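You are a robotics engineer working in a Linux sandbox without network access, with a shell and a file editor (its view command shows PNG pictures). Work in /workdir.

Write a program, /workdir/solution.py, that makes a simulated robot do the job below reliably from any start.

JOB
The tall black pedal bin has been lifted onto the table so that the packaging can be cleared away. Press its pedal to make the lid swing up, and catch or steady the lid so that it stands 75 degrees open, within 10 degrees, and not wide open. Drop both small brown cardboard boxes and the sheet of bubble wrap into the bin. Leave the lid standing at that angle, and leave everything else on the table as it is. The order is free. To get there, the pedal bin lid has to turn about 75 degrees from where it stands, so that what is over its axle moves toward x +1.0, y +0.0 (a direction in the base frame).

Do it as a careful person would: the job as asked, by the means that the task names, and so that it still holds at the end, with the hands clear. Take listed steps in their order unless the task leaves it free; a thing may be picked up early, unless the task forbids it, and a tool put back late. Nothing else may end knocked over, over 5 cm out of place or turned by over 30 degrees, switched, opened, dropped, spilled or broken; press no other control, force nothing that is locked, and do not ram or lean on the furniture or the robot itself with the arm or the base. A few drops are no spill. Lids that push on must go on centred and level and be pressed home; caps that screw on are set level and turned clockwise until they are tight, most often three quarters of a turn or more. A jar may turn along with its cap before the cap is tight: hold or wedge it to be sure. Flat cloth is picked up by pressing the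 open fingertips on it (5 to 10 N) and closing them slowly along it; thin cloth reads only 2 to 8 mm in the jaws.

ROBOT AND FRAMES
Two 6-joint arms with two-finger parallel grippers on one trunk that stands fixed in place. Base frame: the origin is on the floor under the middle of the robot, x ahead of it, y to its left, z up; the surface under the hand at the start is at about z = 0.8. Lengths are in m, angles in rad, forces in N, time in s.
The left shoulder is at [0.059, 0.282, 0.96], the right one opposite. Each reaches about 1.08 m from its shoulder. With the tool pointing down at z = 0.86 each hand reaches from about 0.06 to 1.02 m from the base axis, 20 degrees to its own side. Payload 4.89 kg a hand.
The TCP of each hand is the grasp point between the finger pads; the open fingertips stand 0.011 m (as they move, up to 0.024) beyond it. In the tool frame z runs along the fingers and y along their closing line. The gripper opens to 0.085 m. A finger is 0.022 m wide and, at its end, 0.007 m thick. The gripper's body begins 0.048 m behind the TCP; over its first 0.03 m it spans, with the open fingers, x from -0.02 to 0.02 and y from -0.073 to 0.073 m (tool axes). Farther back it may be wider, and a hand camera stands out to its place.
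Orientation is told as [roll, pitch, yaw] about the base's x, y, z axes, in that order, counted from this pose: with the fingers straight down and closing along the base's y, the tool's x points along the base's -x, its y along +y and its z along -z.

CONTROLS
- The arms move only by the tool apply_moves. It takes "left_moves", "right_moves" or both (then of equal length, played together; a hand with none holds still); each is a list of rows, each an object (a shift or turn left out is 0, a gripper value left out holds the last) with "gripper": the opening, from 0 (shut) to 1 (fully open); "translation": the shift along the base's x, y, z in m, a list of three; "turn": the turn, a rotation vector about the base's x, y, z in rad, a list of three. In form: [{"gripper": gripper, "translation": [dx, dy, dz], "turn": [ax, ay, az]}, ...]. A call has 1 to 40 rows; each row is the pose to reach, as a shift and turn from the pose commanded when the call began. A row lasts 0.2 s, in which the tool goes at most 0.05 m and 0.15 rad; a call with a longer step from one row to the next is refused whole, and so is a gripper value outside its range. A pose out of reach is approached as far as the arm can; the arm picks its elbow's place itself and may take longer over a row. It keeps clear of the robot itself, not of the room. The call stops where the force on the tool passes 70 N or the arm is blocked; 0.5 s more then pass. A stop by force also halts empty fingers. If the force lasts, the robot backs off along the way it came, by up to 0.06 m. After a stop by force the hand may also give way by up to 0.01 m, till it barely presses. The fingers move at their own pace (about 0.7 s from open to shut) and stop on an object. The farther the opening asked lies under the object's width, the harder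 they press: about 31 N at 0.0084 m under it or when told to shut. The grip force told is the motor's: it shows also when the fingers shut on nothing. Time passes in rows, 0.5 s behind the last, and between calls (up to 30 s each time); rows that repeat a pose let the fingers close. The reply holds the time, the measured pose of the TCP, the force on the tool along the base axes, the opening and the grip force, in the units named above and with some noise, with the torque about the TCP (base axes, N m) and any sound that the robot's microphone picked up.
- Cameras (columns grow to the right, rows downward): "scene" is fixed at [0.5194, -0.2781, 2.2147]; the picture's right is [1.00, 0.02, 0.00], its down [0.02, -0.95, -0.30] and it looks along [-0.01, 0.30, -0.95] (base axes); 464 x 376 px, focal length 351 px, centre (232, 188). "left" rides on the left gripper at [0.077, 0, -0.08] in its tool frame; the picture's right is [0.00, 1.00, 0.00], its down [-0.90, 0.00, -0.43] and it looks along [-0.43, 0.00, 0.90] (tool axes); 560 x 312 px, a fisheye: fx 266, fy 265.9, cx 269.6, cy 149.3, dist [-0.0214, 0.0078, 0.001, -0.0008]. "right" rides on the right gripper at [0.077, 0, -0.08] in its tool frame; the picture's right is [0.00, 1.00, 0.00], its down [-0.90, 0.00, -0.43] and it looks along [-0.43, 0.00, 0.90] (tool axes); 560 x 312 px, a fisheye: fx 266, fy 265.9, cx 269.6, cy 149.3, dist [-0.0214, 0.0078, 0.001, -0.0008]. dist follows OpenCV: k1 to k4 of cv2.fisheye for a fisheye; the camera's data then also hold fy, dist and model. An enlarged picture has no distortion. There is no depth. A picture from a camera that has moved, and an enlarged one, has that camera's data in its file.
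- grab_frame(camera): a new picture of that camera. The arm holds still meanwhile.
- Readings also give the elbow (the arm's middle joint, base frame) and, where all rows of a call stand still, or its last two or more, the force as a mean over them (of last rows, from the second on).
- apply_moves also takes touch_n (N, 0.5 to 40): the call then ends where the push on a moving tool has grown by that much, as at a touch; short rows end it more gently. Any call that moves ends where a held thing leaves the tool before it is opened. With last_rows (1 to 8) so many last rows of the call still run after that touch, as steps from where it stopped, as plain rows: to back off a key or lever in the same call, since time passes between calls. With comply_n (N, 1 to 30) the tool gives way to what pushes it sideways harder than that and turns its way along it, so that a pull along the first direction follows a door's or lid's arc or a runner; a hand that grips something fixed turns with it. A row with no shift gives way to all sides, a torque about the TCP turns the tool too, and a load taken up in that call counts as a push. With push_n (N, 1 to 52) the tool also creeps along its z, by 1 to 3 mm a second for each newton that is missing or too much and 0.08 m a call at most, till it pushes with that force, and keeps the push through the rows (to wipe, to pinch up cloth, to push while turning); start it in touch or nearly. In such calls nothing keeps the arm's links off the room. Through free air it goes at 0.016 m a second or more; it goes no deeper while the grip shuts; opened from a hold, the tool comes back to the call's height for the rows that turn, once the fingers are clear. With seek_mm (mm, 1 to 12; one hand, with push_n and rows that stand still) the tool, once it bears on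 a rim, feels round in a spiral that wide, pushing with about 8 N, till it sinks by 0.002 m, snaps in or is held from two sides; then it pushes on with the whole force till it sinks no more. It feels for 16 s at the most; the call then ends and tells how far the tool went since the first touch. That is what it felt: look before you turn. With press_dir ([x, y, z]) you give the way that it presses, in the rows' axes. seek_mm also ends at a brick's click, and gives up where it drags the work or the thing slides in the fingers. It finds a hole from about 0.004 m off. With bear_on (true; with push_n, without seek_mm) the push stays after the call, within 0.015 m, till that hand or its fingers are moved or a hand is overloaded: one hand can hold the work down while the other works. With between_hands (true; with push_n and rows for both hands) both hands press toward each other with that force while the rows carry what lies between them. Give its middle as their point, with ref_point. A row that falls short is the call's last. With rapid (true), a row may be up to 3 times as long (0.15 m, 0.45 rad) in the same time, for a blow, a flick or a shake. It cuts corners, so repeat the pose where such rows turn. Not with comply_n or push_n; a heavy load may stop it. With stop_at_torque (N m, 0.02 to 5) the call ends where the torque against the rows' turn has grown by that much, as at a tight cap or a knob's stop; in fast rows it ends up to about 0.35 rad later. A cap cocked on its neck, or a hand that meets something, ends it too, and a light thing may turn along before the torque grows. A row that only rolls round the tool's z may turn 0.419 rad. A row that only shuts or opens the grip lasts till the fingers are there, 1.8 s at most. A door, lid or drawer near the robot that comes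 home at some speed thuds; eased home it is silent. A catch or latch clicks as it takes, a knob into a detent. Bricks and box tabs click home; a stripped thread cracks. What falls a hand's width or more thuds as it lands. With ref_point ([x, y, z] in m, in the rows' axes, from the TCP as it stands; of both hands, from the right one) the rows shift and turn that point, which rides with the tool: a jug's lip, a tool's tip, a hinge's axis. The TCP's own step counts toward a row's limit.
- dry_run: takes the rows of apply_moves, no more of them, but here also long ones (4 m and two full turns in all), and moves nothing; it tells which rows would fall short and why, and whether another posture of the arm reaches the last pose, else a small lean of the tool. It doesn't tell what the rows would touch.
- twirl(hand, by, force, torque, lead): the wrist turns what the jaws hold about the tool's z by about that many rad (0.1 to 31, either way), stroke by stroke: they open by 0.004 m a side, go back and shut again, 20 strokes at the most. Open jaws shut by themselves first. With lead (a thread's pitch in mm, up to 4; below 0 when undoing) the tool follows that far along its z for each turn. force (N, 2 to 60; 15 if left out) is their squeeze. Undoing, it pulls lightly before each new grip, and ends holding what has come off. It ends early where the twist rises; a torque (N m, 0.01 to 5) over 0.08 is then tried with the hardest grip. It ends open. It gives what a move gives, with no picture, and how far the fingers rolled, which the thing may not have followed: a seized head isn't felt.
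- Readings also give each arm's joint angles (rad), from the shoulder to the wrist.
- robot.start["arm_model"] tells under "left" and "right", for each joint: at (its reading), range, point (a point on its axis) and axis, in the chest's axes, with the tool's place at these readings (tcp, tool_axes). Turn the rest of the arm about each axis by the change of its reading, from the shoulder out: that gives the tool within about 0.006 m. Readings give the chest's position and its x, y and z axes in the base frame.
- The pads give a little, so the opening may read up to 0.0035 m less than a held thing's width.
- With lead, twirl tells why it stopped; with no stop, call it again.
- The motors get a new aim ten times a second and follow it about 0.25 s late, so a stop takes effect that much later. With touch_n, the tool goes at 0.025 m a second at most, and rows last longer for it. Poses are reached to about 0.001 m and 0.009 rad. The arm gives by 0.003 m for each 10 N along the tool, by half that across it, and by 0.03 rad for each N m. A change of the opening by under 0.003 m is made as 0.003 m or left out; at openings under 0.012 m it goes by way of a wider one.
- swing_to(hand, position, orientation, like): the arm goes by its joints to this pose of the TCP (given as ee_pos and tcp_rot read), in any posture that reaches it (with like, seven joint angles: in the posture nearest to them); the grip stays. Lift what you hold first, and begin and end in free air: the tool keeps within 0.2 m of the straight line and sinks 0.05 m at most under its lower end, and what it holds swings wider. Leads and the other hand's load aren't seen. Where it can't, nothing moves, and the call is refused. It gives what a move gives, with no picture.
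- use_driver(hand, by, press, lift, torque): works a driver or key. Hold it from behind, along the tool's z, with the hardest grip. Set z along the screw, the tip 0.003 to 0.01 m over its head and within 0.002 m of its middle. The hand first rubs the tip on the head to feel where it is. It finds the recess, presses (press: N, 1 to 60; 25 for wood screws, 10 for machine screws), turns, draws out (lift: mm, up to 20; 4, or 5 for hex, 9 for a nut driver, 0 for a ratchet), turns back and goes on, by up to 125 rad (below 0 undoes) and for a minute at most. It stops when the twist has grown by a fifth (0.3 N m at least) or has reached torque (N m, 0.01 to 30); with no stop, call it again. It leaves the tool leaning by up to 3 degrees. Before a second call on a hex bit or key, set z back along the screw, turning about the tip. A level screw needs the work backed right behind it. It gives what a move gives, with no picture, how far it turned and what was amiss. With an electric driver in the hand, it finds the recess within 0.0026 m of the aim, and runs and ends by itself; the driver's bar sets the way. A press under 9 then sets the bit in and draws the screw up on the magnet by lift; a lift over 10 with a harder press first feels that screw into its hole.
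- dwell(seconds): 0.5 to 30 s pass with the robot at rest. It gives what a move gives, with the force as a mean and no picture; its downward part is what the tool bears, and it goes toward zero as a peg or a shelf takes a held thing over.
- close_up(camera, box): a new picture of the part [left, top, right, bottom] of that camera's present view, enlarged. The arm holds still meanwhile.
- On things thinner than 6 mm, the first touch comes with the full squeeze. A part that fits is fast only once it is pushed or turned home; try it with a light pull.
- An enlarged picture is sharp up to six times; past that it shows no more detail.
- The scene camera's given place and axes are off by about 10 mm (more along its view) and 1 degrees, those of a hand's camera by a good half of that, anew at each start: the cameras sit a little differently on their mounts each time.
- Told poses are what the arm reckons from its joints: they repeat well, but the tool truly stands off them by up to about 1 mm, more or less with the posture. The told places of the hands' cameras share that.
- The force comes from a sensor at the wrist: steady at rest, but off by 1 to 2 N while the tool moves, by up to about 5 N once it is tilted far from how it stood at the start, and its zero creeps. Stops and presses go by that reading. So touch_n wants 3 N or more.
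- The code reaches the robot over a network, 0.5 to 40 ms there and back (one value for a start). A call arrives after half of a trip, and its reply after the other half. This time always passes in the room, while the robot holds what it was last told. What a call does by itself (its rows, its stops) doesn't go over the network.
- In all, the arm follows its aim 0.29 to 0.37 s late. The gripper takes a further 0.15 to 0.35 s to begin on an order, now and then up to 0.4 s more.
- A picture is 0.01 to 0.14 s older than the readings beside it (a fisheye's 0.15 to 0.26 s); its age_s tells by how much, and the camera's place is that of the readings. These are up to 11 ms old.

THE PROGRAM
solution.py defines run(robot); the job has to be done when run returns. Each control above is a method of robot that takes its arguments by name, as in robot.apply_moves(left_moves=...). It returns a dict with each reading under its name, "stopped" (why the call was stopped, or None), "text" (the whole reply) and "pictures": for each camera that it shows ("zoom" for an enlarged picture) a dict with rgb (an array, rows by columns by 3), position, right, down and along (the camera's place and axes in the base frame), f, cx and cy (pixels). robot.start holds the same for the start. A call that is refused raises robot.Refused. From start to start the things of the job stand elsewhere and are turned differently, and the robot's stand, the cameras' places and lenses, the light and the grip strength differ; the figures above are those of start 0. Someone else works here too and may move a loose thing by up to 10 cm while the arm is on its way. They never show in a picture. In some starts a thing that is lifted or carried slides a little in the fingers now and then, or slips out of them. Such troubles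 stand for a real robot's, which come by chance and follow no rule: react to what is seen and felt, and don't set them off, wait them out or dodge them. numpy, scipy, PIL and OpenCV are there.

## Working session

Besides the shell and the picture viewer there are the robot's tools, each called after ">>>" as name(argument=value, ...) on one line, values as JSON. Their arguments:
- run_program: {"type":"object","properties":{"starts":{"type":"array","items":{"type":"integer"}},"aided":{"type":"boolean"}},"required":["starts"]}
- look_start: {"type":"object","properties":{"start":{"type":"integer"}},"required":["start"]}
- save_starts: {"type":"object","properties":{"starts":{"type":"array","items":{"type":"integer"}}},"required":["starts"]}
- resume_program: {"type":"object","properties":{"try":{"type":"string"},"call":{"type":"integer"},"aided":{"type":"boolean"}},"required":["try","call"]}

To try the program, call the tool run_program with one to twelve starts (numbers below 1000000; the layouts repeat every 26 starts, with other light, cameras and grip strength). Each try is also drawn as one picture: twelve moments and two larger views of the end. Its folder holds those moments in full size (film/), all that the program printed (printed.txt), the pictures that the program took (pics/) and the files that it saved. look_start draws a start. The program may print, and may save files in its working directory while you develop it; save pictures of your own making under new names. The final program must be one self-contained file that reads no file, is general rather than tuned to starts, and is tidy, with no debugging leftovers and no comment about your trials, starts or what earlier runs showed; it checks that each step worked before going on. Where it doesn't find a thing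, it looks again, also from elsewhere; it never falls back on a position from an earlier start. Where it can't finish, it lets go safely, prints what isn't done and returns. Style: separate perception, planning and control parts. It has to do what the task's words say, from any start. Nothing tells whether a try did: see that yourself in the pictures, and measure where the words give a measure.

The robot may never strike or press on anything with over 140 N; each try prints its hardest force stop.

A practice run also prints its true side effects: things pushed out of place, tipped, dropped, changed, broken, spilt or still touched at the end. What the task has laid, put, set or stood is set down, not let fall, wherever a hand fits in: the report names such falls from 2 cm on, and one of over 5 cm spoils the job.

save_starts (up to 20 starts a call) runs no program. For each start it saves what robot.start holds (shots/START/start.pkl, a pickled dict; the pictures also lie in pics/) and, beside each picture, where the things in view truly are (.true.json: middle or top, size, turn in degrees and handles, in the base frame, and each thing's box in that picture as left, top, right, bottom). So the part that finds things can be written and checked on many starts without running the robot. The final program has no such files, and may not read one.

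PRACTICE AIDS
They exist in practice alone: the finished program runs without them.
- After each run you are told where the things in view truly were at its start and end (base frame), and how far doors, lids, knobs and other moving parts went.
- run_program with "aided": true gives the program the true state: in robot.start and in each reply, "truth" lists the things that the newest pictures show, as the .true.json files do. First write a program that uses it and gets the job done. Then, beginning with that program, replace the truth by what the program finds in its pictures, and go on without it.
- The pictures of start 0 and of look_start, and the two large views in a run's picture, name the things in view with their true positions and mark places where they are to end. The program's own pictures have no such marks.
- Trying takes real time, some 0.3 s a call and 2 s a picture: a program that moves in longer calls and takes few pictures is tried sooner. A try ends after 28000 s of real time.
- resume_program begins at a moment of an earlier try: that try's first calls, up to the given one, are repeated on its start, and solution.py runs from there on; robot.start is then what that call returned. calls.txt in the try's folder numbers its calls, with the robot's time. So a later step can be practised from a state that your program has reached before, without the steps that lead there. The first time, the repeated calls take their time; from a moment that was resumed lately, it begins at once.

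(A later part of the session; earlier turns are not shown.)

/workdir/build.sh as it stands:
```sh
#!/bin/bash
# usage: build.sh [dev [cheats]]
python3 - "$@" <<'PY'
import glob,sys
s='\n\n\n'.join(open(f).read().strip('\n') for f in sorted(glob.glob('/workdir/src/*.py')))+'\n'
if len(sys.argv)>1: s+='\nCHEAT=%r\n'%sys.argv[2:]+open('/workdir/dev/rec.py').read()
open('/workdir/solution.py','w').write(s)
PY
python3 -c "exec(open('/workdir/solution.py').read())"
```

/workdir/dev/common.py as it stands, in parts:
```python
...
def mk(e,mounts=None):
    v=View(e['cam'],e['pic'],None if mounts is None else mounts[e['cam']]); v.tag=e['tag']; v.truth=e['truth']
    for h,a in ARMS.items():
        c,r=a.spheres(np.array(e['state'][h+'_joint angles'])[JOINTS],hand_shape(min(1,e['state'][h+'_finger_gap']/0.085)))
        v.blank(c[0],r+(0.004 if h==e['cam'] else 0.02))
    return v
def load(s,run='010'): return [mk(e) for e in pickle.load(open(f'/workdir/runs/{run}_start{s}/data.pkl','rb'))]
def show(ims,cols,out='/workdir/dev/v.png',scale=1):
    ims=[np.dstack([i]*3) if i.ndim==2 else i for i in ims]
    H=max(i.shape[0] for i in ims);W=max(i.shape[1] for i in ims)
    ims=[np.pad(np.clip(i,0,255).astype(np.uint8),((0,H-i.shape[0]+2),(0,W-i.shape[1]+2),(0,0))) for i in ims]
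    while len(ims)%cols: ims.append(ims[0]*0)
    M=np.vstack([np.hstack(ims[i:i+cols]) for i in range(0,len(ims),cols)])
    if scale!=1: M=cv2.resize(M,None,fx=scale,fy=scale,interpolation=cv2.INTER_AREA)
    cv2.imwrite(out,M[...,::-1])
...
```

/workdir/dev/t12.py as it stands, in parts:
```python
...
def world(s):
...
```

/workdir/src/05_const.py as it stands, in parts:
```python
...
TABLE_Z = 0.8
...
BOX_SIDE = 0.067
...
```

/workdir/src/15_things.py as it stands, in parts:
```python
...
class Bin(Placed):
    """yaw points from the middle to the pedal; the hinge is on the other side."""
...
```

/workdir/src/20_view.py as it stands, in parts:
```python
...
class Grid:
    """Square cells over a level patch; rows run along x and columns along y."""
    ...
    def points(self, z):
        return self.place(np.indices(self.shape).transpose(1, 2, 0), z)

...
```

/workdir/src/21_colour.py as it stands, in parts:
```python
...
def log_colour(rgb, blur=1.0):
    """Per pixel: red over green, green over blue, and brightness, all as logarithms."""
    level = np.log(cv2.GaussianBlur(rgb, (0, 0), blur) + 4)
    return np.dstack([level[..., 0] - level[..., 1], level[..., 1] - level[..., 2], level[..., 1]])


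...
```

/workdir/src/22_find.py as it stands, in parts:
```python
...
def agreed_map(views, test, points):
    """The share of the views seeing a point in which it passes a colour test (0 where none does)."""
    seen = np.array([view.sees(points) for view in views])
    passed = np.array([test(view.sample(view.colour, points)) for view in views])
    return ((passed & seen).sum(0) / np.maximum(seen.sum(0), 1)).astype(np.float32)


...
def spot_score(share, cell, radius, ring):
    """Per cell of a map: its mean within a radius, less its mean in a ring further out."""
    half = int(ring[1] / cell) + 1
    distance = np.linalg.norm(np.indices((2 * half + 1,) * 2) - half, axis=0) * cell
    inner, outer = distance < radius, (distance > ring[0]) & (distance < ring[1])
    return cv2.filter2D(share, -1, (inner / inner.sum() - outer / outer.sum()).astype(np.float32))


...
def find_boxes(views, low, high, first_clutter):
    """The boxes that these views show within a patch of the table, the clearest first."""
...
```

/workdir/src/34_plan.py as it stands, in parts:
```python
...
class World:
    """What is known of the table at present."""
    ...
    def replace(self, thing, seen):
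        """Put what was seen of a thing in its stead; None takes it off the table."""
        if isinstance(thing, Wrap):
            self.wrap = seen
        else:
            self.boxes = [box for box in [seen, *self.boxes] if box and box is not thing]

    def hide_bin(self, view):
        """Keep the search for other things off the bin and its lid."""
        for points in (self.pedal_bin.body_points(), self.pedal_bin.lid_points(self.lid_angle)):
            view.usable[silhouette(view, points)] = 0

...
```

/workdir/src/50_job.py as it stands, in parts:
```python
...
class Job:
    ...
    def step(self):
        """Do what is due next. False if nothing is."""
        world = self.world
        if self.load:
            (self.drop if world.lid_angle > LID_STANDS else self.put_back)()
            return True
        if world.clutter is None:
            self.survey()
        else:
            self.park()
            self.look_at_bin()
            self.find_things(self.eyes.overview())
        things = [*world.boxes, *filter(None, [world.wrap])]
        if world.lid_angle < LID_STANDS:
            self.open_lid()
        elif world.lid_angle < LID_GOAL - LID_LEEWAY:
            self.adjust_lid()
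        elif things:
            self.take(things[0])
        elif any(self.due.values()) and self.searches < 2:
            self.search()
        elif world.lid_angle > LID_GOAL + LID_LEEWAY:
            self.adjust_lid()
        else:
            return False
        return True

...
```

```bash
cd /workdir && cat src/24_clutter.py src/32_space.py src/21_colour.py
```

```text
# ======================================================================
# Perception: the table and what else stands on it
# ======================================================================

def mark_bare(view, pedal_bin, boxes, wrap):
    """Note where the view shows bare table, or the job's flat things, and where it shows clutter.

    Shiny things mirror the wood, so narrow patches of its colour don't count as bare."""
    distance = np.linalg.norm(view.on_level(view.size / 2, TABLE_Z) - view.position)
    width = 2 * int(np.clip(0.012 * view.focal[0] / distance, 1, 12)) + 1
    kernel = cv2.getStructuringElement(cv2.MORPH_ELLIPSE, (width, width))
    bare = cv2.morphologyEx(is_wood(view.colour).astype(np.uint8), cv2.MORPH_OPEN, kernel) > 0
    telling = view.usable > 0
    for corners in [pedal_bin.pedal_points(0.008)] + ([wrap.corners()] if wrap else []):
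        bare |= ndimage.binary_dilation(silhouette(view, corners), iterations=2)
    for box in boxes:
        telling &= ~ndimage.binary_dilation(silhouette(view, box.corners()), iterations=2)
    view.bare, view.cluttered = (bare & telling).astype(np.uint8), (~bare & telling).astype(np.uint8)


def table_extent(views):
    """The low and the high corner of the table top."""
    grid = Grid(TABLE_LOW, TABLE_HIGH, 0.01)
    labels, _ = ndimage.label(ndimage.binary_opening(agreed_map(views, is_wood, grid.points(TABLE_Z)) > 0.5))
    cells = np.argwhere(labels == 1 + np.argmax(np.bincount(labels.ravel(), minlength=2)[1:]))
    if len(cells) < 1000:
        return np.array(TABLE_LOW), np.array(TABLE_HIGH)
    return grid.place(np.percentile(cells, [0.5, 99.5], axis=0), TABLE_Z)[:, :2]


class Clutter:
    """An upper estimate of all that is not part of the job: whatever no two views see bare table through."""

    LEVELS = np.r_[np.arange(0.01, 0.12, 0.015), np.arange(0.12, 0.55, 0.03)]

    def __init__(self, overview, hand_views, near_edge, known):
        self.grid = Grid((0.0, -1.0), (1.3, 1.0), 0.01)
        points = np.stack([self.grid.points(TABLE_Z + level) for level in self.LEVELS])
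        free = sum(view.sample(view.bare, points, smooth=False) for view in 2 * overview + hand_views) >= 2
        self.height = np.where(free.any(0), self.LEVELS[np.argmax(free, axis=0)], self.LEVELS[-1]) - self.LEVELS[0]
        for view in overview:                   # the newest pictures count even against older ones
            standing = view.sample(view.cluttered, points[[1, 4]], smooth=False).all(0)
            self.height[standing] = np.maximum(self.height[standing], 0.06)
        self.height[points[0, ..., 0] < near_edge + 0.03] = 0
        for thing in known:
            radius = BIN_RADIUS + 0.025 if isinstance(thing, Bin) else 0.75 * BOX_SIDE
            self.height[np.linalg.norm(points[0] - thing.middle(), axis=-1) < radius] = 0
        self.height = ndimage.maximum_filter(ndimage.median_filter(self.height, 3), 3)
        inside = self.height[..., None] > (np.arange(70) + 0.5) * self.grid.cell
        inside[-1] = True
        self.field = ndimage.distance_transform_edt(~inside) - ndimage.distance_transform_edt(inside)
        self.field = (self.field - 0.5 * np.sign(self.field)) * self.grid.cell

    def distance(self, points):
        index = (points - np.r_[self.grid.low, TABLE_Z + self.grid.cell / 2]) / self.grid.cell
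        return ndimage.map_coordinates(self.field, np.moveaxis(index, -1, 0), order=1, mode="nearest")
# ======================================================================
# Planning: free space and routes
# ======================================================================

CRUISE_Z = TABLE_Z + 0.10         # on the way nothing sinks below this, which is above cups and boxes


def outside_by(beyond):
    """Signed distance to a solid, from how far points lie beyond each pair of its faces."""
    return np.linalg.norm(np.maximum(beyond, 0), axis=-1) + np.minimum(beyond.max(-1), 0)


def block(centre, axes, half):
    return lambda points: outside_by(np.abs((points - centre) @ axes) - half)


def tube(centre, axes, inner, outer, half_height):
    def distance(points):
        local = (points - centre) @ axes
        radius = np.hypot(local[..., 0], local[..., 1])
        return outside_by(np.stack([np.maximum(radius - outer, inner - radius), np.abs(local[..., 2]) - half_height], -1))
    return distance


def drum(centre, axes, radius, half_height):
    return tube(centre, axes, -1.0, radius, half_height)


def balls(centres, radii):
    def distance(points):
        squared = (points ** 2).sum(-1, keepdims=True) - 2 * points @ centres.T + (centres ** 2).sum(-1)
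        return (np.sqrt(np.maximum(squared, 0)) - radii).min(-1)
    return distance


def floor_at(z):
    return lambda points: points[..., 2] - z


MAST = drum(np.array([0.02, 0.0, 1.3]), np.eye(3), 0.06, 1.0)
UNSEEN_BIN = block(np.array([0.85, 0.0, TABLE_Z]), np.eye(3), [0.45, 0.9, 0.39])      # wherever it may stand


def bin_solids(pedal_bin):
    """The bin as a tube whose upper end a hand may dip into."""
    half = (RIM_Z - TABLE_Z) / 2
    return [tube(pedal_bin.middle(TABLE_Z + half), np.eye(3), BIN_INNER_RADIUS, BIN_RADIUS + 0.002, half),
            drum(pedal_bin.middle(TABLE_Z + half - 0.16), np.eye(3), BIN_RADIUS, half)]


def lid_solids(pedal_bin, angle):
    _, axes = pedal_bin.lid_frame(angle)
    return [drum(pedal_bin.on_lid(angle, [BIN_RADIUS, 0, 0.011]), axes, BIN_RADIUS, 0.012),
            drum(pedal_bin.on_lid(angle, [BIN_RADIUS, 0, 0.028]), axes, 0.09, 0.008),
            block(pedal_bin.on_lid(angle, [BIN_RADIUS + TAB_REACH - 0.02, 0, 0.002]), axes, [0.02, TAB_HALF_WIDTH, 0.003])]


def pedal_solid(pedal_bin):
    half = np.array([(PEDAL_FAR - PEDAL_NEAR) / 2, PEDAL_HALF_WIDTH, (PEDAL_Z - TABLE_Z) / 2])
    return block(pedal_bin.at([PEDAL_NEAR + half[0], 0], TABLE_Z + half[2]), rotation(pedal_bin.yaw * UP), half)


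def box_solid(box):
    return block(box.middle(TABLE_Z + BOX_SIDE / 2), rotation(box.yaw * UP), BOX_SIDE / 2)


class Space:
    """The room that one arm has. Solids must not be touched; clutter, being known less well, is only shunned."""

    def __init__(self, arm, shape, solids, clutter):
        self.arm, self.shape, self.solids, self.clutter = arm, shape, solids, clutter
        counts = [arm.LINK_SPHERES - arm.SHOULDER_SPHERES, len(HAND_BODY), len(shape) - len(HAND_BODY)]
        self.margin = np.repeat([0.015, 0.01, 0.003], counts)
        self.comfort = np.repeat([0.08, 0.05, 0.03], counts)

    def measure(self, q):
        """Per posture: by how much each sphere keeps its margin, and how crowded the arm is."""
        centres, radii = self.arm.spheres(q, self.shape)
        moving, long_links = np.s_[self.arm.SHOULDER_SPHERES:], np.s_[:self.arm.LONG_LINK_SPHERES]
        points = centres[:, moving]
        distance = np.min([solid(points) for solid in self.solids], axis=0)
        hand = np.s_[3 - len(self.shape):]
        own = np.linalg.norm(points[:, hand, None] - centres[:, None, long_links], axis=-1) - radii[long_links]
        distance[:, hand] = np.minimum(distance[:, hand], own.min(-1) - 0.01)
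        gap = distance - radii[moving]
        crowding = np.clip(1 - gap / self.comfort, 0, 2) ** 2
        if self.clutter:
            loose = self.clutter.distance(points) - radii[moving]
            crowding += np.clip(1 - loose / (0.75 * self.comfort), 0, 2) ** 2
        return gap - self.margin, crowding.sum(1)


def curves(start, controls, goal, count):
    """Postures along Bezier curves (n by count by 6) with three inner control postures each."""
    t = np.linspace(0, 1, count)[:, None]
    weights = np.array([1, 4, 6, 4, 1]) * t ** np.arange(5) * (1 - t) ** np.arange(4, -1, -1)
    return weights[:, :1] * start + weights[:, 1:4] @ controls + weights[:, 4:] * goal


def find_route(space, start, goal, random):
    """A smooth, free and roomy joint path, by resampling around the best curves so far. None if there is none."""
    ends, end_crowding = space.measure(np.array([start, goal]))
    slack = np.minimum(ends.min(0) - 0.002, 0)
    low, high = np.minimum(space.arm.low, start - 0.01), np.maximum(space.arm.high, start + 0.01)
    weight = np.array([1.0, 1.0, 0.8, 0.5, 0.5, 0.25])

    def rate(controls, count):
        q = curves(start, controls, goal, count)
        spare, crowding = space.measure(q.reshape(-1, 6))
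        intrusion = np.maximum(slack - spare, 0).sum(1).reshape(-1, count)
        intrusion += 0.1 * (np.maximum(low - q, 0) + np.maximum(q - high, 0)).sum(-1)
        steps = np.linalg.norm(np.diff(q, axis=1) * weight, axis=-1)
        crowding = crowding.reshape(-1, count)
        cost = (steps * (1 + crowding[:, 1:] + crowding[:, :-1])).sum(1) + 300 * intrusion.mean(1) + 10 * intrusion.any(1)
        return cost, ~intrusion.any(1), crowding.max(1)

    straight = start + (goal - start) * np.array([[0.25], [0.5], [0.75]])
    _, free, crowding = rate(straight[None], 100)
    if free[0] and crowding[0] < end_crowding.max() + 0.1:
        return curves(start, straight, goal, 200)
    for width in (0.4, 0.8, 1.2):
        elite, spread = straight[None], width
        for _ in range(7):
            noise = 0.7 * random.normal(size=(70, 1, 6)) + 0.7 * random.normal(size=(70, 3, 6))
            controls = np.vstack([elite, elite[random.integers(len(elite), size=70)] + spread * noise])
            elite = controls[np.argsort(rate(controls, 26)[0])[:5]]
            spread *= 0.65
        cost, free, _ = rate(elite, 150)
        if free.any():
            return curves(start, elite[np.argmin(cost + 1e6 * ~free)], goal, 200)
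    return None
# ======================================================================
# Perception: colours and the cameras' mounts
# ======================================================================

def log_colour(rgb, blur=1.0):
    """Per pixel: red over green, green over blue, and brightness, all as logarithms."""
    level = np.log(cv2.GaussianBlur(rgb, (0, 0), blur) + 4)
    return np.dstack([level[..., 0] - level[..., 1], level[..., 1] - level[..., 2], level[..., 1]])


def table_colour(views):
    """The log colour of the bare table, which is the reddest wide surface before the robot."""
    points = Grid((0.3, -0.45), (0.9, 0.45), 0.008).points(TABLE_Z)
    found = np.vstack([view.sample(log_colour(view.rgb), points)[view.sees(points)] for view in views])
    return np.median(found[found[:, 0] > np.percentile(found[:, 0], 40)], axis=0)


def is_wood(colour):
    """Colours are told relative to the bare table, which takes out light and colour cast."""
    red, yellow, bright = np.moveaxis(colour, -1, 0)
    return (red > -0.2) & (red < 0.3) & (np.abs(yellow) < 0.5) & (bright > -0.9) & (bright < 0.6)


def is_cardboard(colour):
    red, yellow, bright = np.moveaxis(colour, -1, 0)
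    return (red > -0.5) & (red < -0.2) & (yellow > -0.28) & (yellow < 0.35) & (bright > -0.15)


def is_grey(colour):
    return (colour[..., 0] < -0.33) & (colour[..., 1] < -0.3)


def grain_map(view, points, cell):
    """The wood's grain as this view shows it on the table plane, and where it shows bare wood."""
    middle = view.on_level(view.size / 2, TABLE_Z)
    pixel = np.linalg.norm(middle - view.position) / view.focal[0]
    sharp = log_colour(view.rgb, max(0.5, 0.45 * cell / pixel))
    grain = view.sample(sharp[..., 2] + sharp[..., 1] * 0.5 + sharp[..., 0] * 0.5, points)
    steep = (view.position[2] - TABLE_Z) / np.linalg.norm(points - view.position, axis=-1) > 0.55
    bare = ndimage.binary_erosion(is_wood(view.sample(view.colour, points)) & view.sees(points) & steep, iterations=2)
    weight = bare.astype(np.float32)

    def mean(width):
        return cv2.GaussianBlur(grain * weight, (0, 0), width) / (cv2.GaussianBlur(weight, (0, 0), width) + 1e-4)

    return np.clip(mean(0.9) - mean(4.0), -0.08, 0.08) * weight, weight


def peak_of(score):
    """The best place in a score map, to a fraction of a cell; None if it is weak or not the only one."""
    row, column = np.unravel_index(np.argmax(score), score.shape)
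    best = score[row, column]
    if best < 0.55 or min(row, column) == 0 or max(row, column) == len(score) - 1:
        return None
    rest = score.copy()
    rest[max(row - 3, 0):row + 4, max(column - 3, 0):column + 4] = -1
    if rest.max() > best - 0.12:
        return None
    sides = np.array([[score[row - 1, column], score[row + 1, column]], [score[row, column - 1], score[row, column + 1]]])
    return np.array([row, column]) + 0.5 * (sides[:, 0] - sides[:, 1]) / (sides.sum(1) - 2 * best - 1e-9)


def grain_matches(views, search):
    """For pairs of views: the pixels in each that show the same bit of grain, up to search apart."""
    grid, half = Grid(TABLE_LOW, TABLE_HIGH, 0.003), 12
    reach = half + int(search / grid.cell)
    points = grid.points(TABLE_Z)
    maps = [grain_map(view, points, grid.cell) for view in views]
    rows, columns = np.meshgrid(*(np.arange(reach, n - reach, 20) for n in grid.shape))
    places = np.column_stack([rows.ravel(), columns.ravel()])
    bare = [cv2.blur(weight, (2 * half + 1,) * 2)[tuple(places.T)] > 0.85 for _, weight in maps]
    matches = []
    for a, b in itertools.combinations(range(len(views)), 2):
        if np.linalg.norm(views[a].position - views[b].position) < 0.02:
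            continue
        pairs = []
        for row, column in places[bare[a] & bare[b]]:
            patch = maps[a][0][row - half:row + half + 1, column - half:column + half + 1]
            area = maps[b][0][row - reach:row + reach + 1, column - reach:column + reach + 1]
            peak = peak_of(cv2.matchTemplate(area, patch, cv2.TM_CCOEFF_NORMED))
            if peak is not None:
                pairs.append([(row, column), (row, column) + peak - (reach - half)])
        if pairs:
            found = grid.place(np.array(pairs), TABLE_Z)
            matches.append((views[a], views[a].project(found[:, 0]), views[b], views[b].project(found[:, 1])))
    return matches


def calibrate(views):
    """The mount errors of the cameras that make the table's grain agree between all views."""
    cameras = ("scene",) + HANDS
    spread = np.array([[0.01, 0.01, 0.02] + [0.017] * 3] + [[0.006] * 3 + [0.01] * 3] * 2)
    mounts = np.zeros((3, 6))

    def apply(values):
        for view in views:
            view.correct(values.reshape(3, 6)[cameras.index(view.camera)])

    def misfit(values):
        apply(values)
        apart = [(a.on_level(in_a, TABLE_Z) - b.on_level(in_b, TABLE_Z))[:, :2].ravel() for a, in_a, b, in_b in matches]
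        return np.concatenate([np.concatenate(apart) / 0.001, values / spread.ravel()])

    for search, tolerance in ((0.07, 4.0), (0.018, 0.7)):
        apply(mounts)
        matches = grain_matches(views, search)
        if matches:
            mounts = optimize.least_squares(misfit, mounts.ravel(), loss="soft_l1" if tolerance > 1 else "cauchy",
                                            f_scale=tolerance, x_scale=spread.ravel(), max_nfev=25).x.reshape(3, 6)
    apply(mounts)
    return dict(zip(cameras, mounts))
```

```bash
cd /workdir && sed -n '14,36p' runs/023_start15/log.txt | cut -c1-170 | grep -v look_at_bin; grep -h -A6 "FAKE" runs/023_start9/log.txt runs/023_start22/log.txt runs/023_start1/log.txt | cut -c1-170 | grep -E "FAKE|find_things"; cat dev/pics.py | head -30; cat dev/t29.py
```

```text
  113 find_things Box(0.398 -0.116 59) Box(0.771 -0.312 64) Wrap(0.691 -0.070 86) true [[0.77, -0.311, 0.834], [0.399, -0.116, 0.832], [0.694, -0.069, 0.803]]
  113 take Box(0.398 -0.116 59)
  123 look_at Box(0.400 -0.117 59)
  123 working left tilt2 az-121 at[0.399, -0.117, 0.844] c0.1
  131 look_at Box(0.406 -0.108 61)
  133 look_at Box(0.400 -0.116 59)
  133 working left tilt2 az-121 at[0.399, -0.117, 0.844] c0.1
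  141 close_on Box(0.400 -0.116 59) left tilt2 az-121 at[0.399, -0.117, 0.844] c0.1
  148    squeeze 0.0668 16.3
  153    ! stopped in row 7 (left hand): the held thing left the tool; the commanded pose is now the measured one ['heard: thud, thud']
  153 TROUBLE stopped in row 7 (left hand): the held thing left the tool; the commanded pose is now the measured one
  153 drop
  153 TROUBLE the box slipped out of the fingers
  160 find_things Box(0.488 -0.145 54) Box(0.771 -0.312 64) Wrap(0.691 -0.070 86) true [[0.77, -0.311, 0.834], [0.488, -0.147, 0.834], [0.694, -0.069, 0.803]]
  160 take Box(0.488 -0.145 54)
  172 look_at None
  172 TROUBLE the box is not where it was
  179 find_things Box(0.488 -0.145 54) Box(0.771 -0.312 64) Wrap(0.691 -0.070 86) true [[0.77, -0.311, 0.834], [0.488, -0.147, 0.834], [0.694, -0.069, 0.803]]
  179 take Box(0.488 -0.145 54)
  191 look_at None
  154 FAKE SLIP 16 25 [0.6891, 0.2226, 1.2415]
  160 find_things Box(0.775 0.212 51) Box(0.449 0.051 43) Wrap(0.643 0.080 84) true [[0.776, 0.212, 0.834], [0.451, 0.051, 0.832], [0.644, 0.081, 0.803]]
  144 FAKE SLIP 20 37 [0.7674, -0.0075, 1.3858]
  149 find_things Box(0.363 -0.281 42) Box(0.846 0.071 19) Wrap(0.642 -0.070 86) true [[0.843, 0.073, 0.835], [0.362, -0.279, 0.832], [0.644, -0.069, 0.803]]
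  143 FAKE SLIP 23 26 [0.7151, 0.212, 1.2582]
  149 find_things Box(0.336 -0.266 59) Wrap(0.689 -0.019 85) true [[0.755, 0.216, 0.858], [0.338, -0.266, 0.832], [0.694, -0.019, 0.803]]
  236 FAKE SLIP 10 24 [0.6893, 0.0348, 1.2548]
  243 find_things Wrap(0.689 -0.022 -78) true [[0.756, 0.215, 0.858], [0.67, 0.258, 0.858], [0.691, -0.024, 0.807]]
import sys,pickle,cv2,numpy as np
exec(open('/workdir/dev/common.py').read())
run=sys.argv[1]; pat=sys.argv[2]; D=pickle.load(open(f'/workdir/runs/{run}/data.pkl','rb'))
sel=[(i,e) for i,e in enumerate(D) if (pat in e['tag'] if not pat[0].isdigit() else str(i) in pat.split(','))]
ims=[]
for i,e in sel:
    im=np.array(e['pic']['rgb']).astype(np.uint8).copy(); H=int(sys.argv[3]) if len(sys.argv)>3 else 234; im=cv2.resize(im,(int(im.shape[1]*H/im.shape[0]),H),interpolation=cv2.INTER_AREA)
    cv2.putText(im,f"{i} t{e['state']['time']:.0f}",(3,15),0,0.5,(255,255,0),1); ims.append(im)
show(ims,int(sys.argv[4]) if len(sys.argv)>4 else 4); print(len(ims))
exec(open('/workdir/dev/common.py').read())
ims=[]
_fb=fit_box; C=[]
def fit_box(v,g):
    r=_fb(v,g); C.append(r); return r
for r,n in [a.split(':') for a in sys.argv[1:]]:
    D=pickle.load(open(f'/workdir/runs/{r}/data.pkl','rb')); St=pickle.load(open(f'/workdir/runs/{r}/state.pkl','rb'))
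    for k in map(int,n.split(',')):
        e=D[k]
        v=mk(e,St['mounts']); v.colour=log_colour(v.rgb)-St['colours'][e['cam']].astype(np.float32)
        C.clear(); find_boxes([v],*St['table'],None); print(r,k,[(round(float(b.x),3),round(float(b.y),3),round(float(q),2)) for b,q in C])
        im=v.rgb.copy(); im[v.usable==0]=im[v.usable==0]*0.7+[40,0,0]; im=im.astype(np.uint8)
        cb=is_cardboard(v.colour); im[cb&(np.indices(cb.shape).sum(0)%4==0)]=(0,0,255)
        for b,q in C: cv2.polylines(im,[np.rint(v.project(b.corners()[4:])).astype(np.int32)],True,(0,255,0),1)
        ims.append(im)
show(ims,3)
```

```bash
cd /workdir && python3 - <<'EOF'
import pickle
D=pickle.load(open('runs/023_start15/data.pkl','rb'))
print([(i,e['tag'],round(e['state']['time'])) for i,e in enumerate(D) if e['cam']!='scene'][8:])
EOF
python3 dev/t29.py 023_start15:$(python3 -c "
import pickle
D=pickle.load(open('runs/023_start15/data.pkl','rb'))
L=[i for i,e in enumerate(D) if 'look_at' in e['tag'] and e['cam']!='scene']
print(','.join(map(str,L[:5]+L[-1:])))")
```

```text
[(9, 'survey', 30), (10, 'survey', 33), (26, 'take/look_at', 123), (27, 'take/look_at', 131), (28, 'take/look_at', 133), (34, 'take/look_at', 172), (40, 'take/look_at', 191), (46, 'take/look_at', 210), (52, 'take/look_at', 229), (58, 'take/look_at', 248), (64, 'take/look_at', 268), (70, 'take/look_at', 286), (76, 'take/look_at', 305), (82, 'take/look_at', 323), (88, 'take/look_at', 341), (94, 'take/look_at', 359), (100, 'take/look_at', 378), (106, 'take/look_at', 396), (112, 'take/look_at', 414), (118, 'take/look_at', 432), (124, 'take/look_at', 452), (130, 'take/look_at', 470), (136, 'take/look_at', 488), (142, 'take/look_at', 505), (148, 'take/look_at', 522), (154, 'take/look_at', 540), (160, 'take/look_at', 556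), (161, 'take/look_at', 564), (162, 'take/look_at', 566), (168, 'take/look_at', 607), (169, 'take/look_at', 614), (176, 'take/look_at', 660)]
023_start15 26 [(0.4, -0.117, 1.02)]
023_start15 27 [(0.406, -0.107, 0.56)]
023_start15 28 [(0.4, -0.116, 1.02)]
023_start15 34 [(0.489, -0.147, 1.02)]
023_start15 40 [(0.489, -0.146, 1.03)]
023_start15 176 [(0.692, -0.009, 0.79)]
```

View /workdir/dev/v.png

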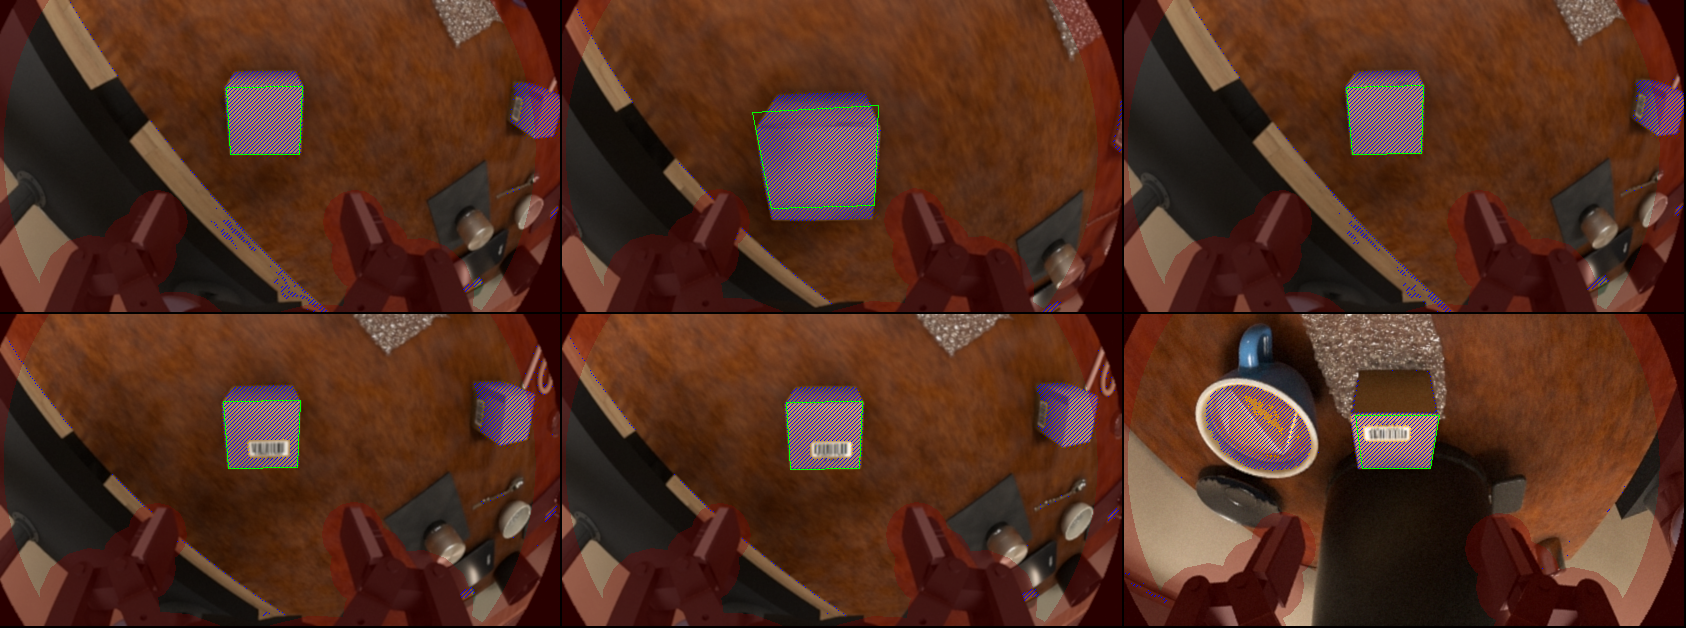

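```bash
cd /workdir && cat src/20_view.py dev/common.py && cat > dev/t31.py <<'EOF'
exec(open('/workdir/dev/common.py').read())
r='023_start15'
D=pickle.load(open(f'/workdir/runs/{r}/data.pkl','rb')); St=pickle.load(open(f'/workdir/runs/{r}/state.pkl','rb'))
for k in (34,40,176):
    e=D[k]
    v=mk(e,St['mounts']); v.colour=log_colour(v.rgb)-St['colours'][e['cam']].astype(np.float32)
    w=World(Bin(*e['bin']),np.radians(81)); u=v.usable.sum(); w.hide_bin(v); print(u,v.usable.sum())
    c=np.array([0.488,-0.145]) if k<100 else np.array([0.692,-0.017])
    print(find_boxes([v],c-0.22,c+0.22,None))
    grid=Grid(c-0.22,c+0.22,0.003); points = grid.points(TABLE_Z + BOX_SIDE)
    cardboard = cv2.GaussianBlur(agreed_map([v], is_cardboard, points), (0, 0), 2)
    print(spot_score(cardboard, grid.cell, 0.033, (0.04, 0.06)).max())
EOF
python3 dev/t31.py
```

```text
# ======================================================================
# Perception: pictures and their cameras
# ======================================================================

class View:
    """A picture with its camera. mount is the camera's error: a shift and a turn in its own axes."""

    def __init__(self, camera, picture, mount=None):
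        self.camera = camera
        self.rgb = np.asarray(picture["rgb"], np.float32)
        self.told_position = np.array(picture["position"], float)
        self.told_axes = np.column_stack([picture["right"], picture["down"], picture["along"]])
        self.focal = np.array([picture["f"], picture.get("fy", picture["f"])])
        self.centre = np.array([picture["cx"], picture["cy"]]) - 0.5
        self.dist = np.array(picture["dist"]) if picture.get("model") == "fisheye" else None
        self.size = np.array(self.rgb.shape[1::-1])
        self.usable = np.ones(self.rgb.shape[:2], np.uint8)
        if self.dist is not None:
            columns, rows = np.meshgrid(*map(np.arange, self.size))
            self.usable[np.hypot(columns - self.centre[0], rows - self.centre[1]) > self.focal[0]] = 0
        self.colour = None                      # log colour, relative to the bare table
        self.bare = self.cluttered = None       # masks
        self.correct(np.zeros(6) if mount is None else mount)

    def correct(self, mount):
        self.position = self.told_position + self.told_axes @ mount[:3]
        self.axes = self.told_axes @ rotation(mount[3:])

    def _bent(self, angle):
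        return angle * (1 + sum(k * angle ** (2 * i + 2) for i, k in enumerate(self.dist)))

    def project(self, points):
        """Pixels (column, row) of points; those behind the camera land far outside the picture."""
        local = (np.asarray(points) - self.position) @ self.axes
        depth = np.maximum(local[..., 2:], 1e-3)
        plane = local[..., :2] / depth
        if self.dist is not None:
            slope = np.linalg.norm(plane, axis=-1, keepdims=True) + 1e-9
            plane = plane * self._bent(np.arctan(slope)) / slope
        return np.where(local[..., 2:] > 1e-3, plane * self.focal + self.centre, -1e4)

    def rays(self, pixels):
        plane = (np.asarray(pixels, float) - self.centre) / self.focal
        if self.dist is not None:
            bent = np.linalg.norm(plane, axis=-1, keepdims=True) + 1e-9
            angle = bent
            for _ in range(4):
                angle = angle + bent - self._bent(angle)
            plane = plane * np.tan(np.minimum(angle, 1.5)) / bent
        return np.concatenate([plane, np.ones_like(plane[..., :1])], axis=-1) @ self.axes.T

    def on_level(self, pixels, z):
        """Where the rays of these pixels meet the level z."""
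        rays = self.rays(pixels)
        return self.position + rays * (z - self.position[2]) / np.minimum(rays[..., 2:], -1e-3)

    def sample(self, image, points, smooth=True):
        """What an image of this view shows at these points (0 outside it)."""
        pixels = self.project(points).astype(np.float32)
        flat = pixels.reshape(-1, 2)
        padded = np.pad(flat, ((0, -len(flat) % 256), (0, 0))).reshape(-1, 256, 2)
        values = cv2.remap(image, padded, None, cv2.INTER_LINEAR if smooth else cv2.INTER_NEAREST)
        return values.reshape(-1, *image.shape[2:])[:len(flat)].reshape(pixels.shape[:-1] + image.shape[2:])

    def sees(self, points):
        return self.sample(self.usable, points, smooth=False) > 0

    def blank(self, centres, radii):
        """Mark what these spheres hide as not usable."""
        for centre, radius in zip(centres, radii):
            toward = centre - self.position
            distance = np.linalg.norm(toward)
            if distance < 1.2 * radius or toward @ self.axes[:, 2] < 0.3 * distance:
                continue
            u = np.cross(toward, self.axes[:, 0])
            v = np.cross(toward, u)
            turn = np.linspace(0, 2 * np.pi, 16, endpoint=False)[:, None]
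            ring = np.cos(turn) * u / np.linalg.norm(u) + np.sin(turn) * v / np.linalg.norm(v)
            outline = self.project(centre + ring * radius / np.sqrt(1 - (radius / distance) ** 2))
            if outline.min() > -1e4:
                cv2.fillConvexPoly(self.usable, np.clip(outline, -2e3, 2e3).astype(np.int32), 0)


class Grid:
    """Square cells over a level patch; rows run along x and columns along y."""

    def __init__(self, low, high, cell):
        self.low, self.cell = np.array(low[:2], float), cell
        self.shape = tuple(np.ceil((np.array(high[:2]) - self.low) / cell).astype(int))

    def points(self, z):
        return self.place(np.indices(self.shape).transpose(1, 2, 0), z)

    def place(self, index, z):
        level = self.low + np.asarray(index) * self.cell
        return np.concatenate([level, np.full_like(level[..., :1], z)], axis=-1)

    def index(self, points):
        index = np.rint((np.asarray(points)[..., :2] - self.low) / self.cell).astype(int)
        index = np.clip(index, 0, np.array(self.shape) - 1)
        return index[..., 0], index[..., 1]
import pickle,glob,sys,time,os
for f in sorted(glob.glob('/workdir/src/*.py')): exec(compile(open(f).read(),f,'exec'))
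np.set_printoptions(precision=4,suppress=True,linewidth=160)
ST=pickle.load(open('/workdir/shots/0/start.pkl','rb'))
ARMS={h:Arm(h,ST) for h in('left','right')}
def mk(e,mounts=None):
    v=View(e['cam'],e['pic'],None if mounts is None else mounts[e['cam']]); v.tag=e['tag']; v.truth=e['truth']
    for h,a in ARMS.items():
        c,r=a.spheres(np.array(e['state'][h+'_joint angles'])[JOINTS],hand_shape(min(1,e['state'][h+'_finger_gap']/0.085)))
        v.blank(c[0],r+(0.004 if h==e['cam'] else 0.02))
    return v
def load(s,run='010'): return [mk(e) for e in pickle.load(open(f'/workdir/runs/{run}_start{s}/data.pkl','rb'))]
def show(ims,cols,out='/workdir/dev/v.png',scale=1):
    ims=[np.dstack([i]*3) if i.ndim==2 else i for i in ims]
    H=max(i.shape[0] for i in ims);W=max(i.shape[1] for i in ims)
    ims=[np.pad(np.clip(i,0,255).astype(np.uint8),((0,H-i.shape[0]+2),(0,W-i.shape[1]+2),(0,0))) for i in ims]
    while len(ims)%cols: ims.append(ims[0]*0)
    M=np.vstack([np.hstack(ims[i:i+cols]) for i in range(0,len(ims),cols)])
    if scale!=1: M=cv2.resize(M,None,fx=scale,fy=scale,interpolation=cv2.INTER_AREA)
    cv2.imwrite(out,M[...,::-1])
SS=[4,9,21,25,3,17,13,8]
def colourise(V):
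    tc={c:table_colour([v for v in V if v.camera==c]) for c in set(v.camera for v in V)}
    for v in V: v.colour=log_colour(v.rgb)-tc[v.camera].astype(np.float32)
    return tc
130524 130524
[]
0.65727603
130581 130581
[Box(x=np.float64(0.48924209491823545), y=np.float64(-0.1465731428075329), yaw=np.float64(0.9356834738764831))]
0.65793353
133557 105163
[]
0.5131097
```

```bash
cd /workdir && cat > dev/t32.py <<'EOF'
exec(open('/workdir/dev/common.py').read())
ims=[]
for r in sys.argv[1:]:
    St=pickle.load(open(f'/workdir/runs/{r}/state.pkl','rb')); h=St['height']
    im=cv2.applyColorMap(np.clip(h/0.4*255,0,255).astype(np.uint8),cv2.COLORMAP_TURBO)[...,::-1].copy(); im[h<=0]=0
    im=cv2.resize(im[::-1,::-1],None,fx=2.6,fy=2.6,interpolation=cv2.INTER_NEAREST)
    cv2.putText(im,r,(3,330),0,0.5,(255,255,0),1); ims.append(im)
show(ims,3)
EOF
python3 dev/t32.py 023_start4 023_start9 023_start20 023_start22 021_start105 020_start17
```

```text
(no output)
```

View /workdir/dev/v.png

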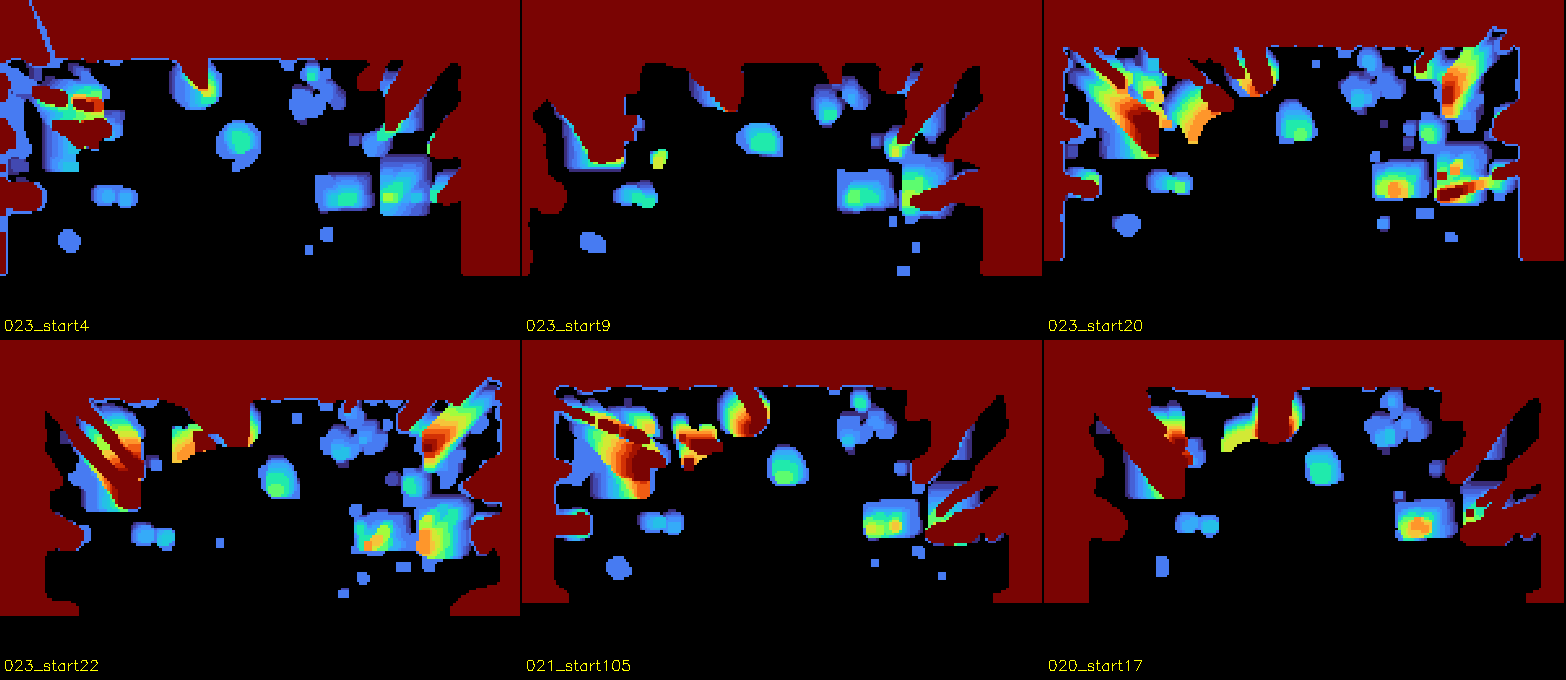

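```bash
cd /workdir && cp -r src src_v2 && python3 - <<'EOF'
exec(open('/workdir/dev/ed.py').read())
print(open('/workdir/dev/ed.py').read())
s=open('src/50_job.py').read()
s=s.replace("things = [*world.boxes, *filter(None, [world.wrap])]","things = [*filter(None, [world.wrap]), *world.boxes]")
open('src/50_job.py','w').write(s)
EOF
./build.sh dev
```

```text
def sub(p,*pairs):
    s=open(p).read()
    for a,b in pairs:
        assert s.count(a)==1,(p,a,s.count(a))
        s=s.replace(a,b)
    open(p,'w').write(s)
def between(p,a,b,new):
    s=open(p).read(); i=s.index(a); j=s.index(b,i) if b else len(s)
    open(p,'w').write(s[:i]+new+s[j:])
```

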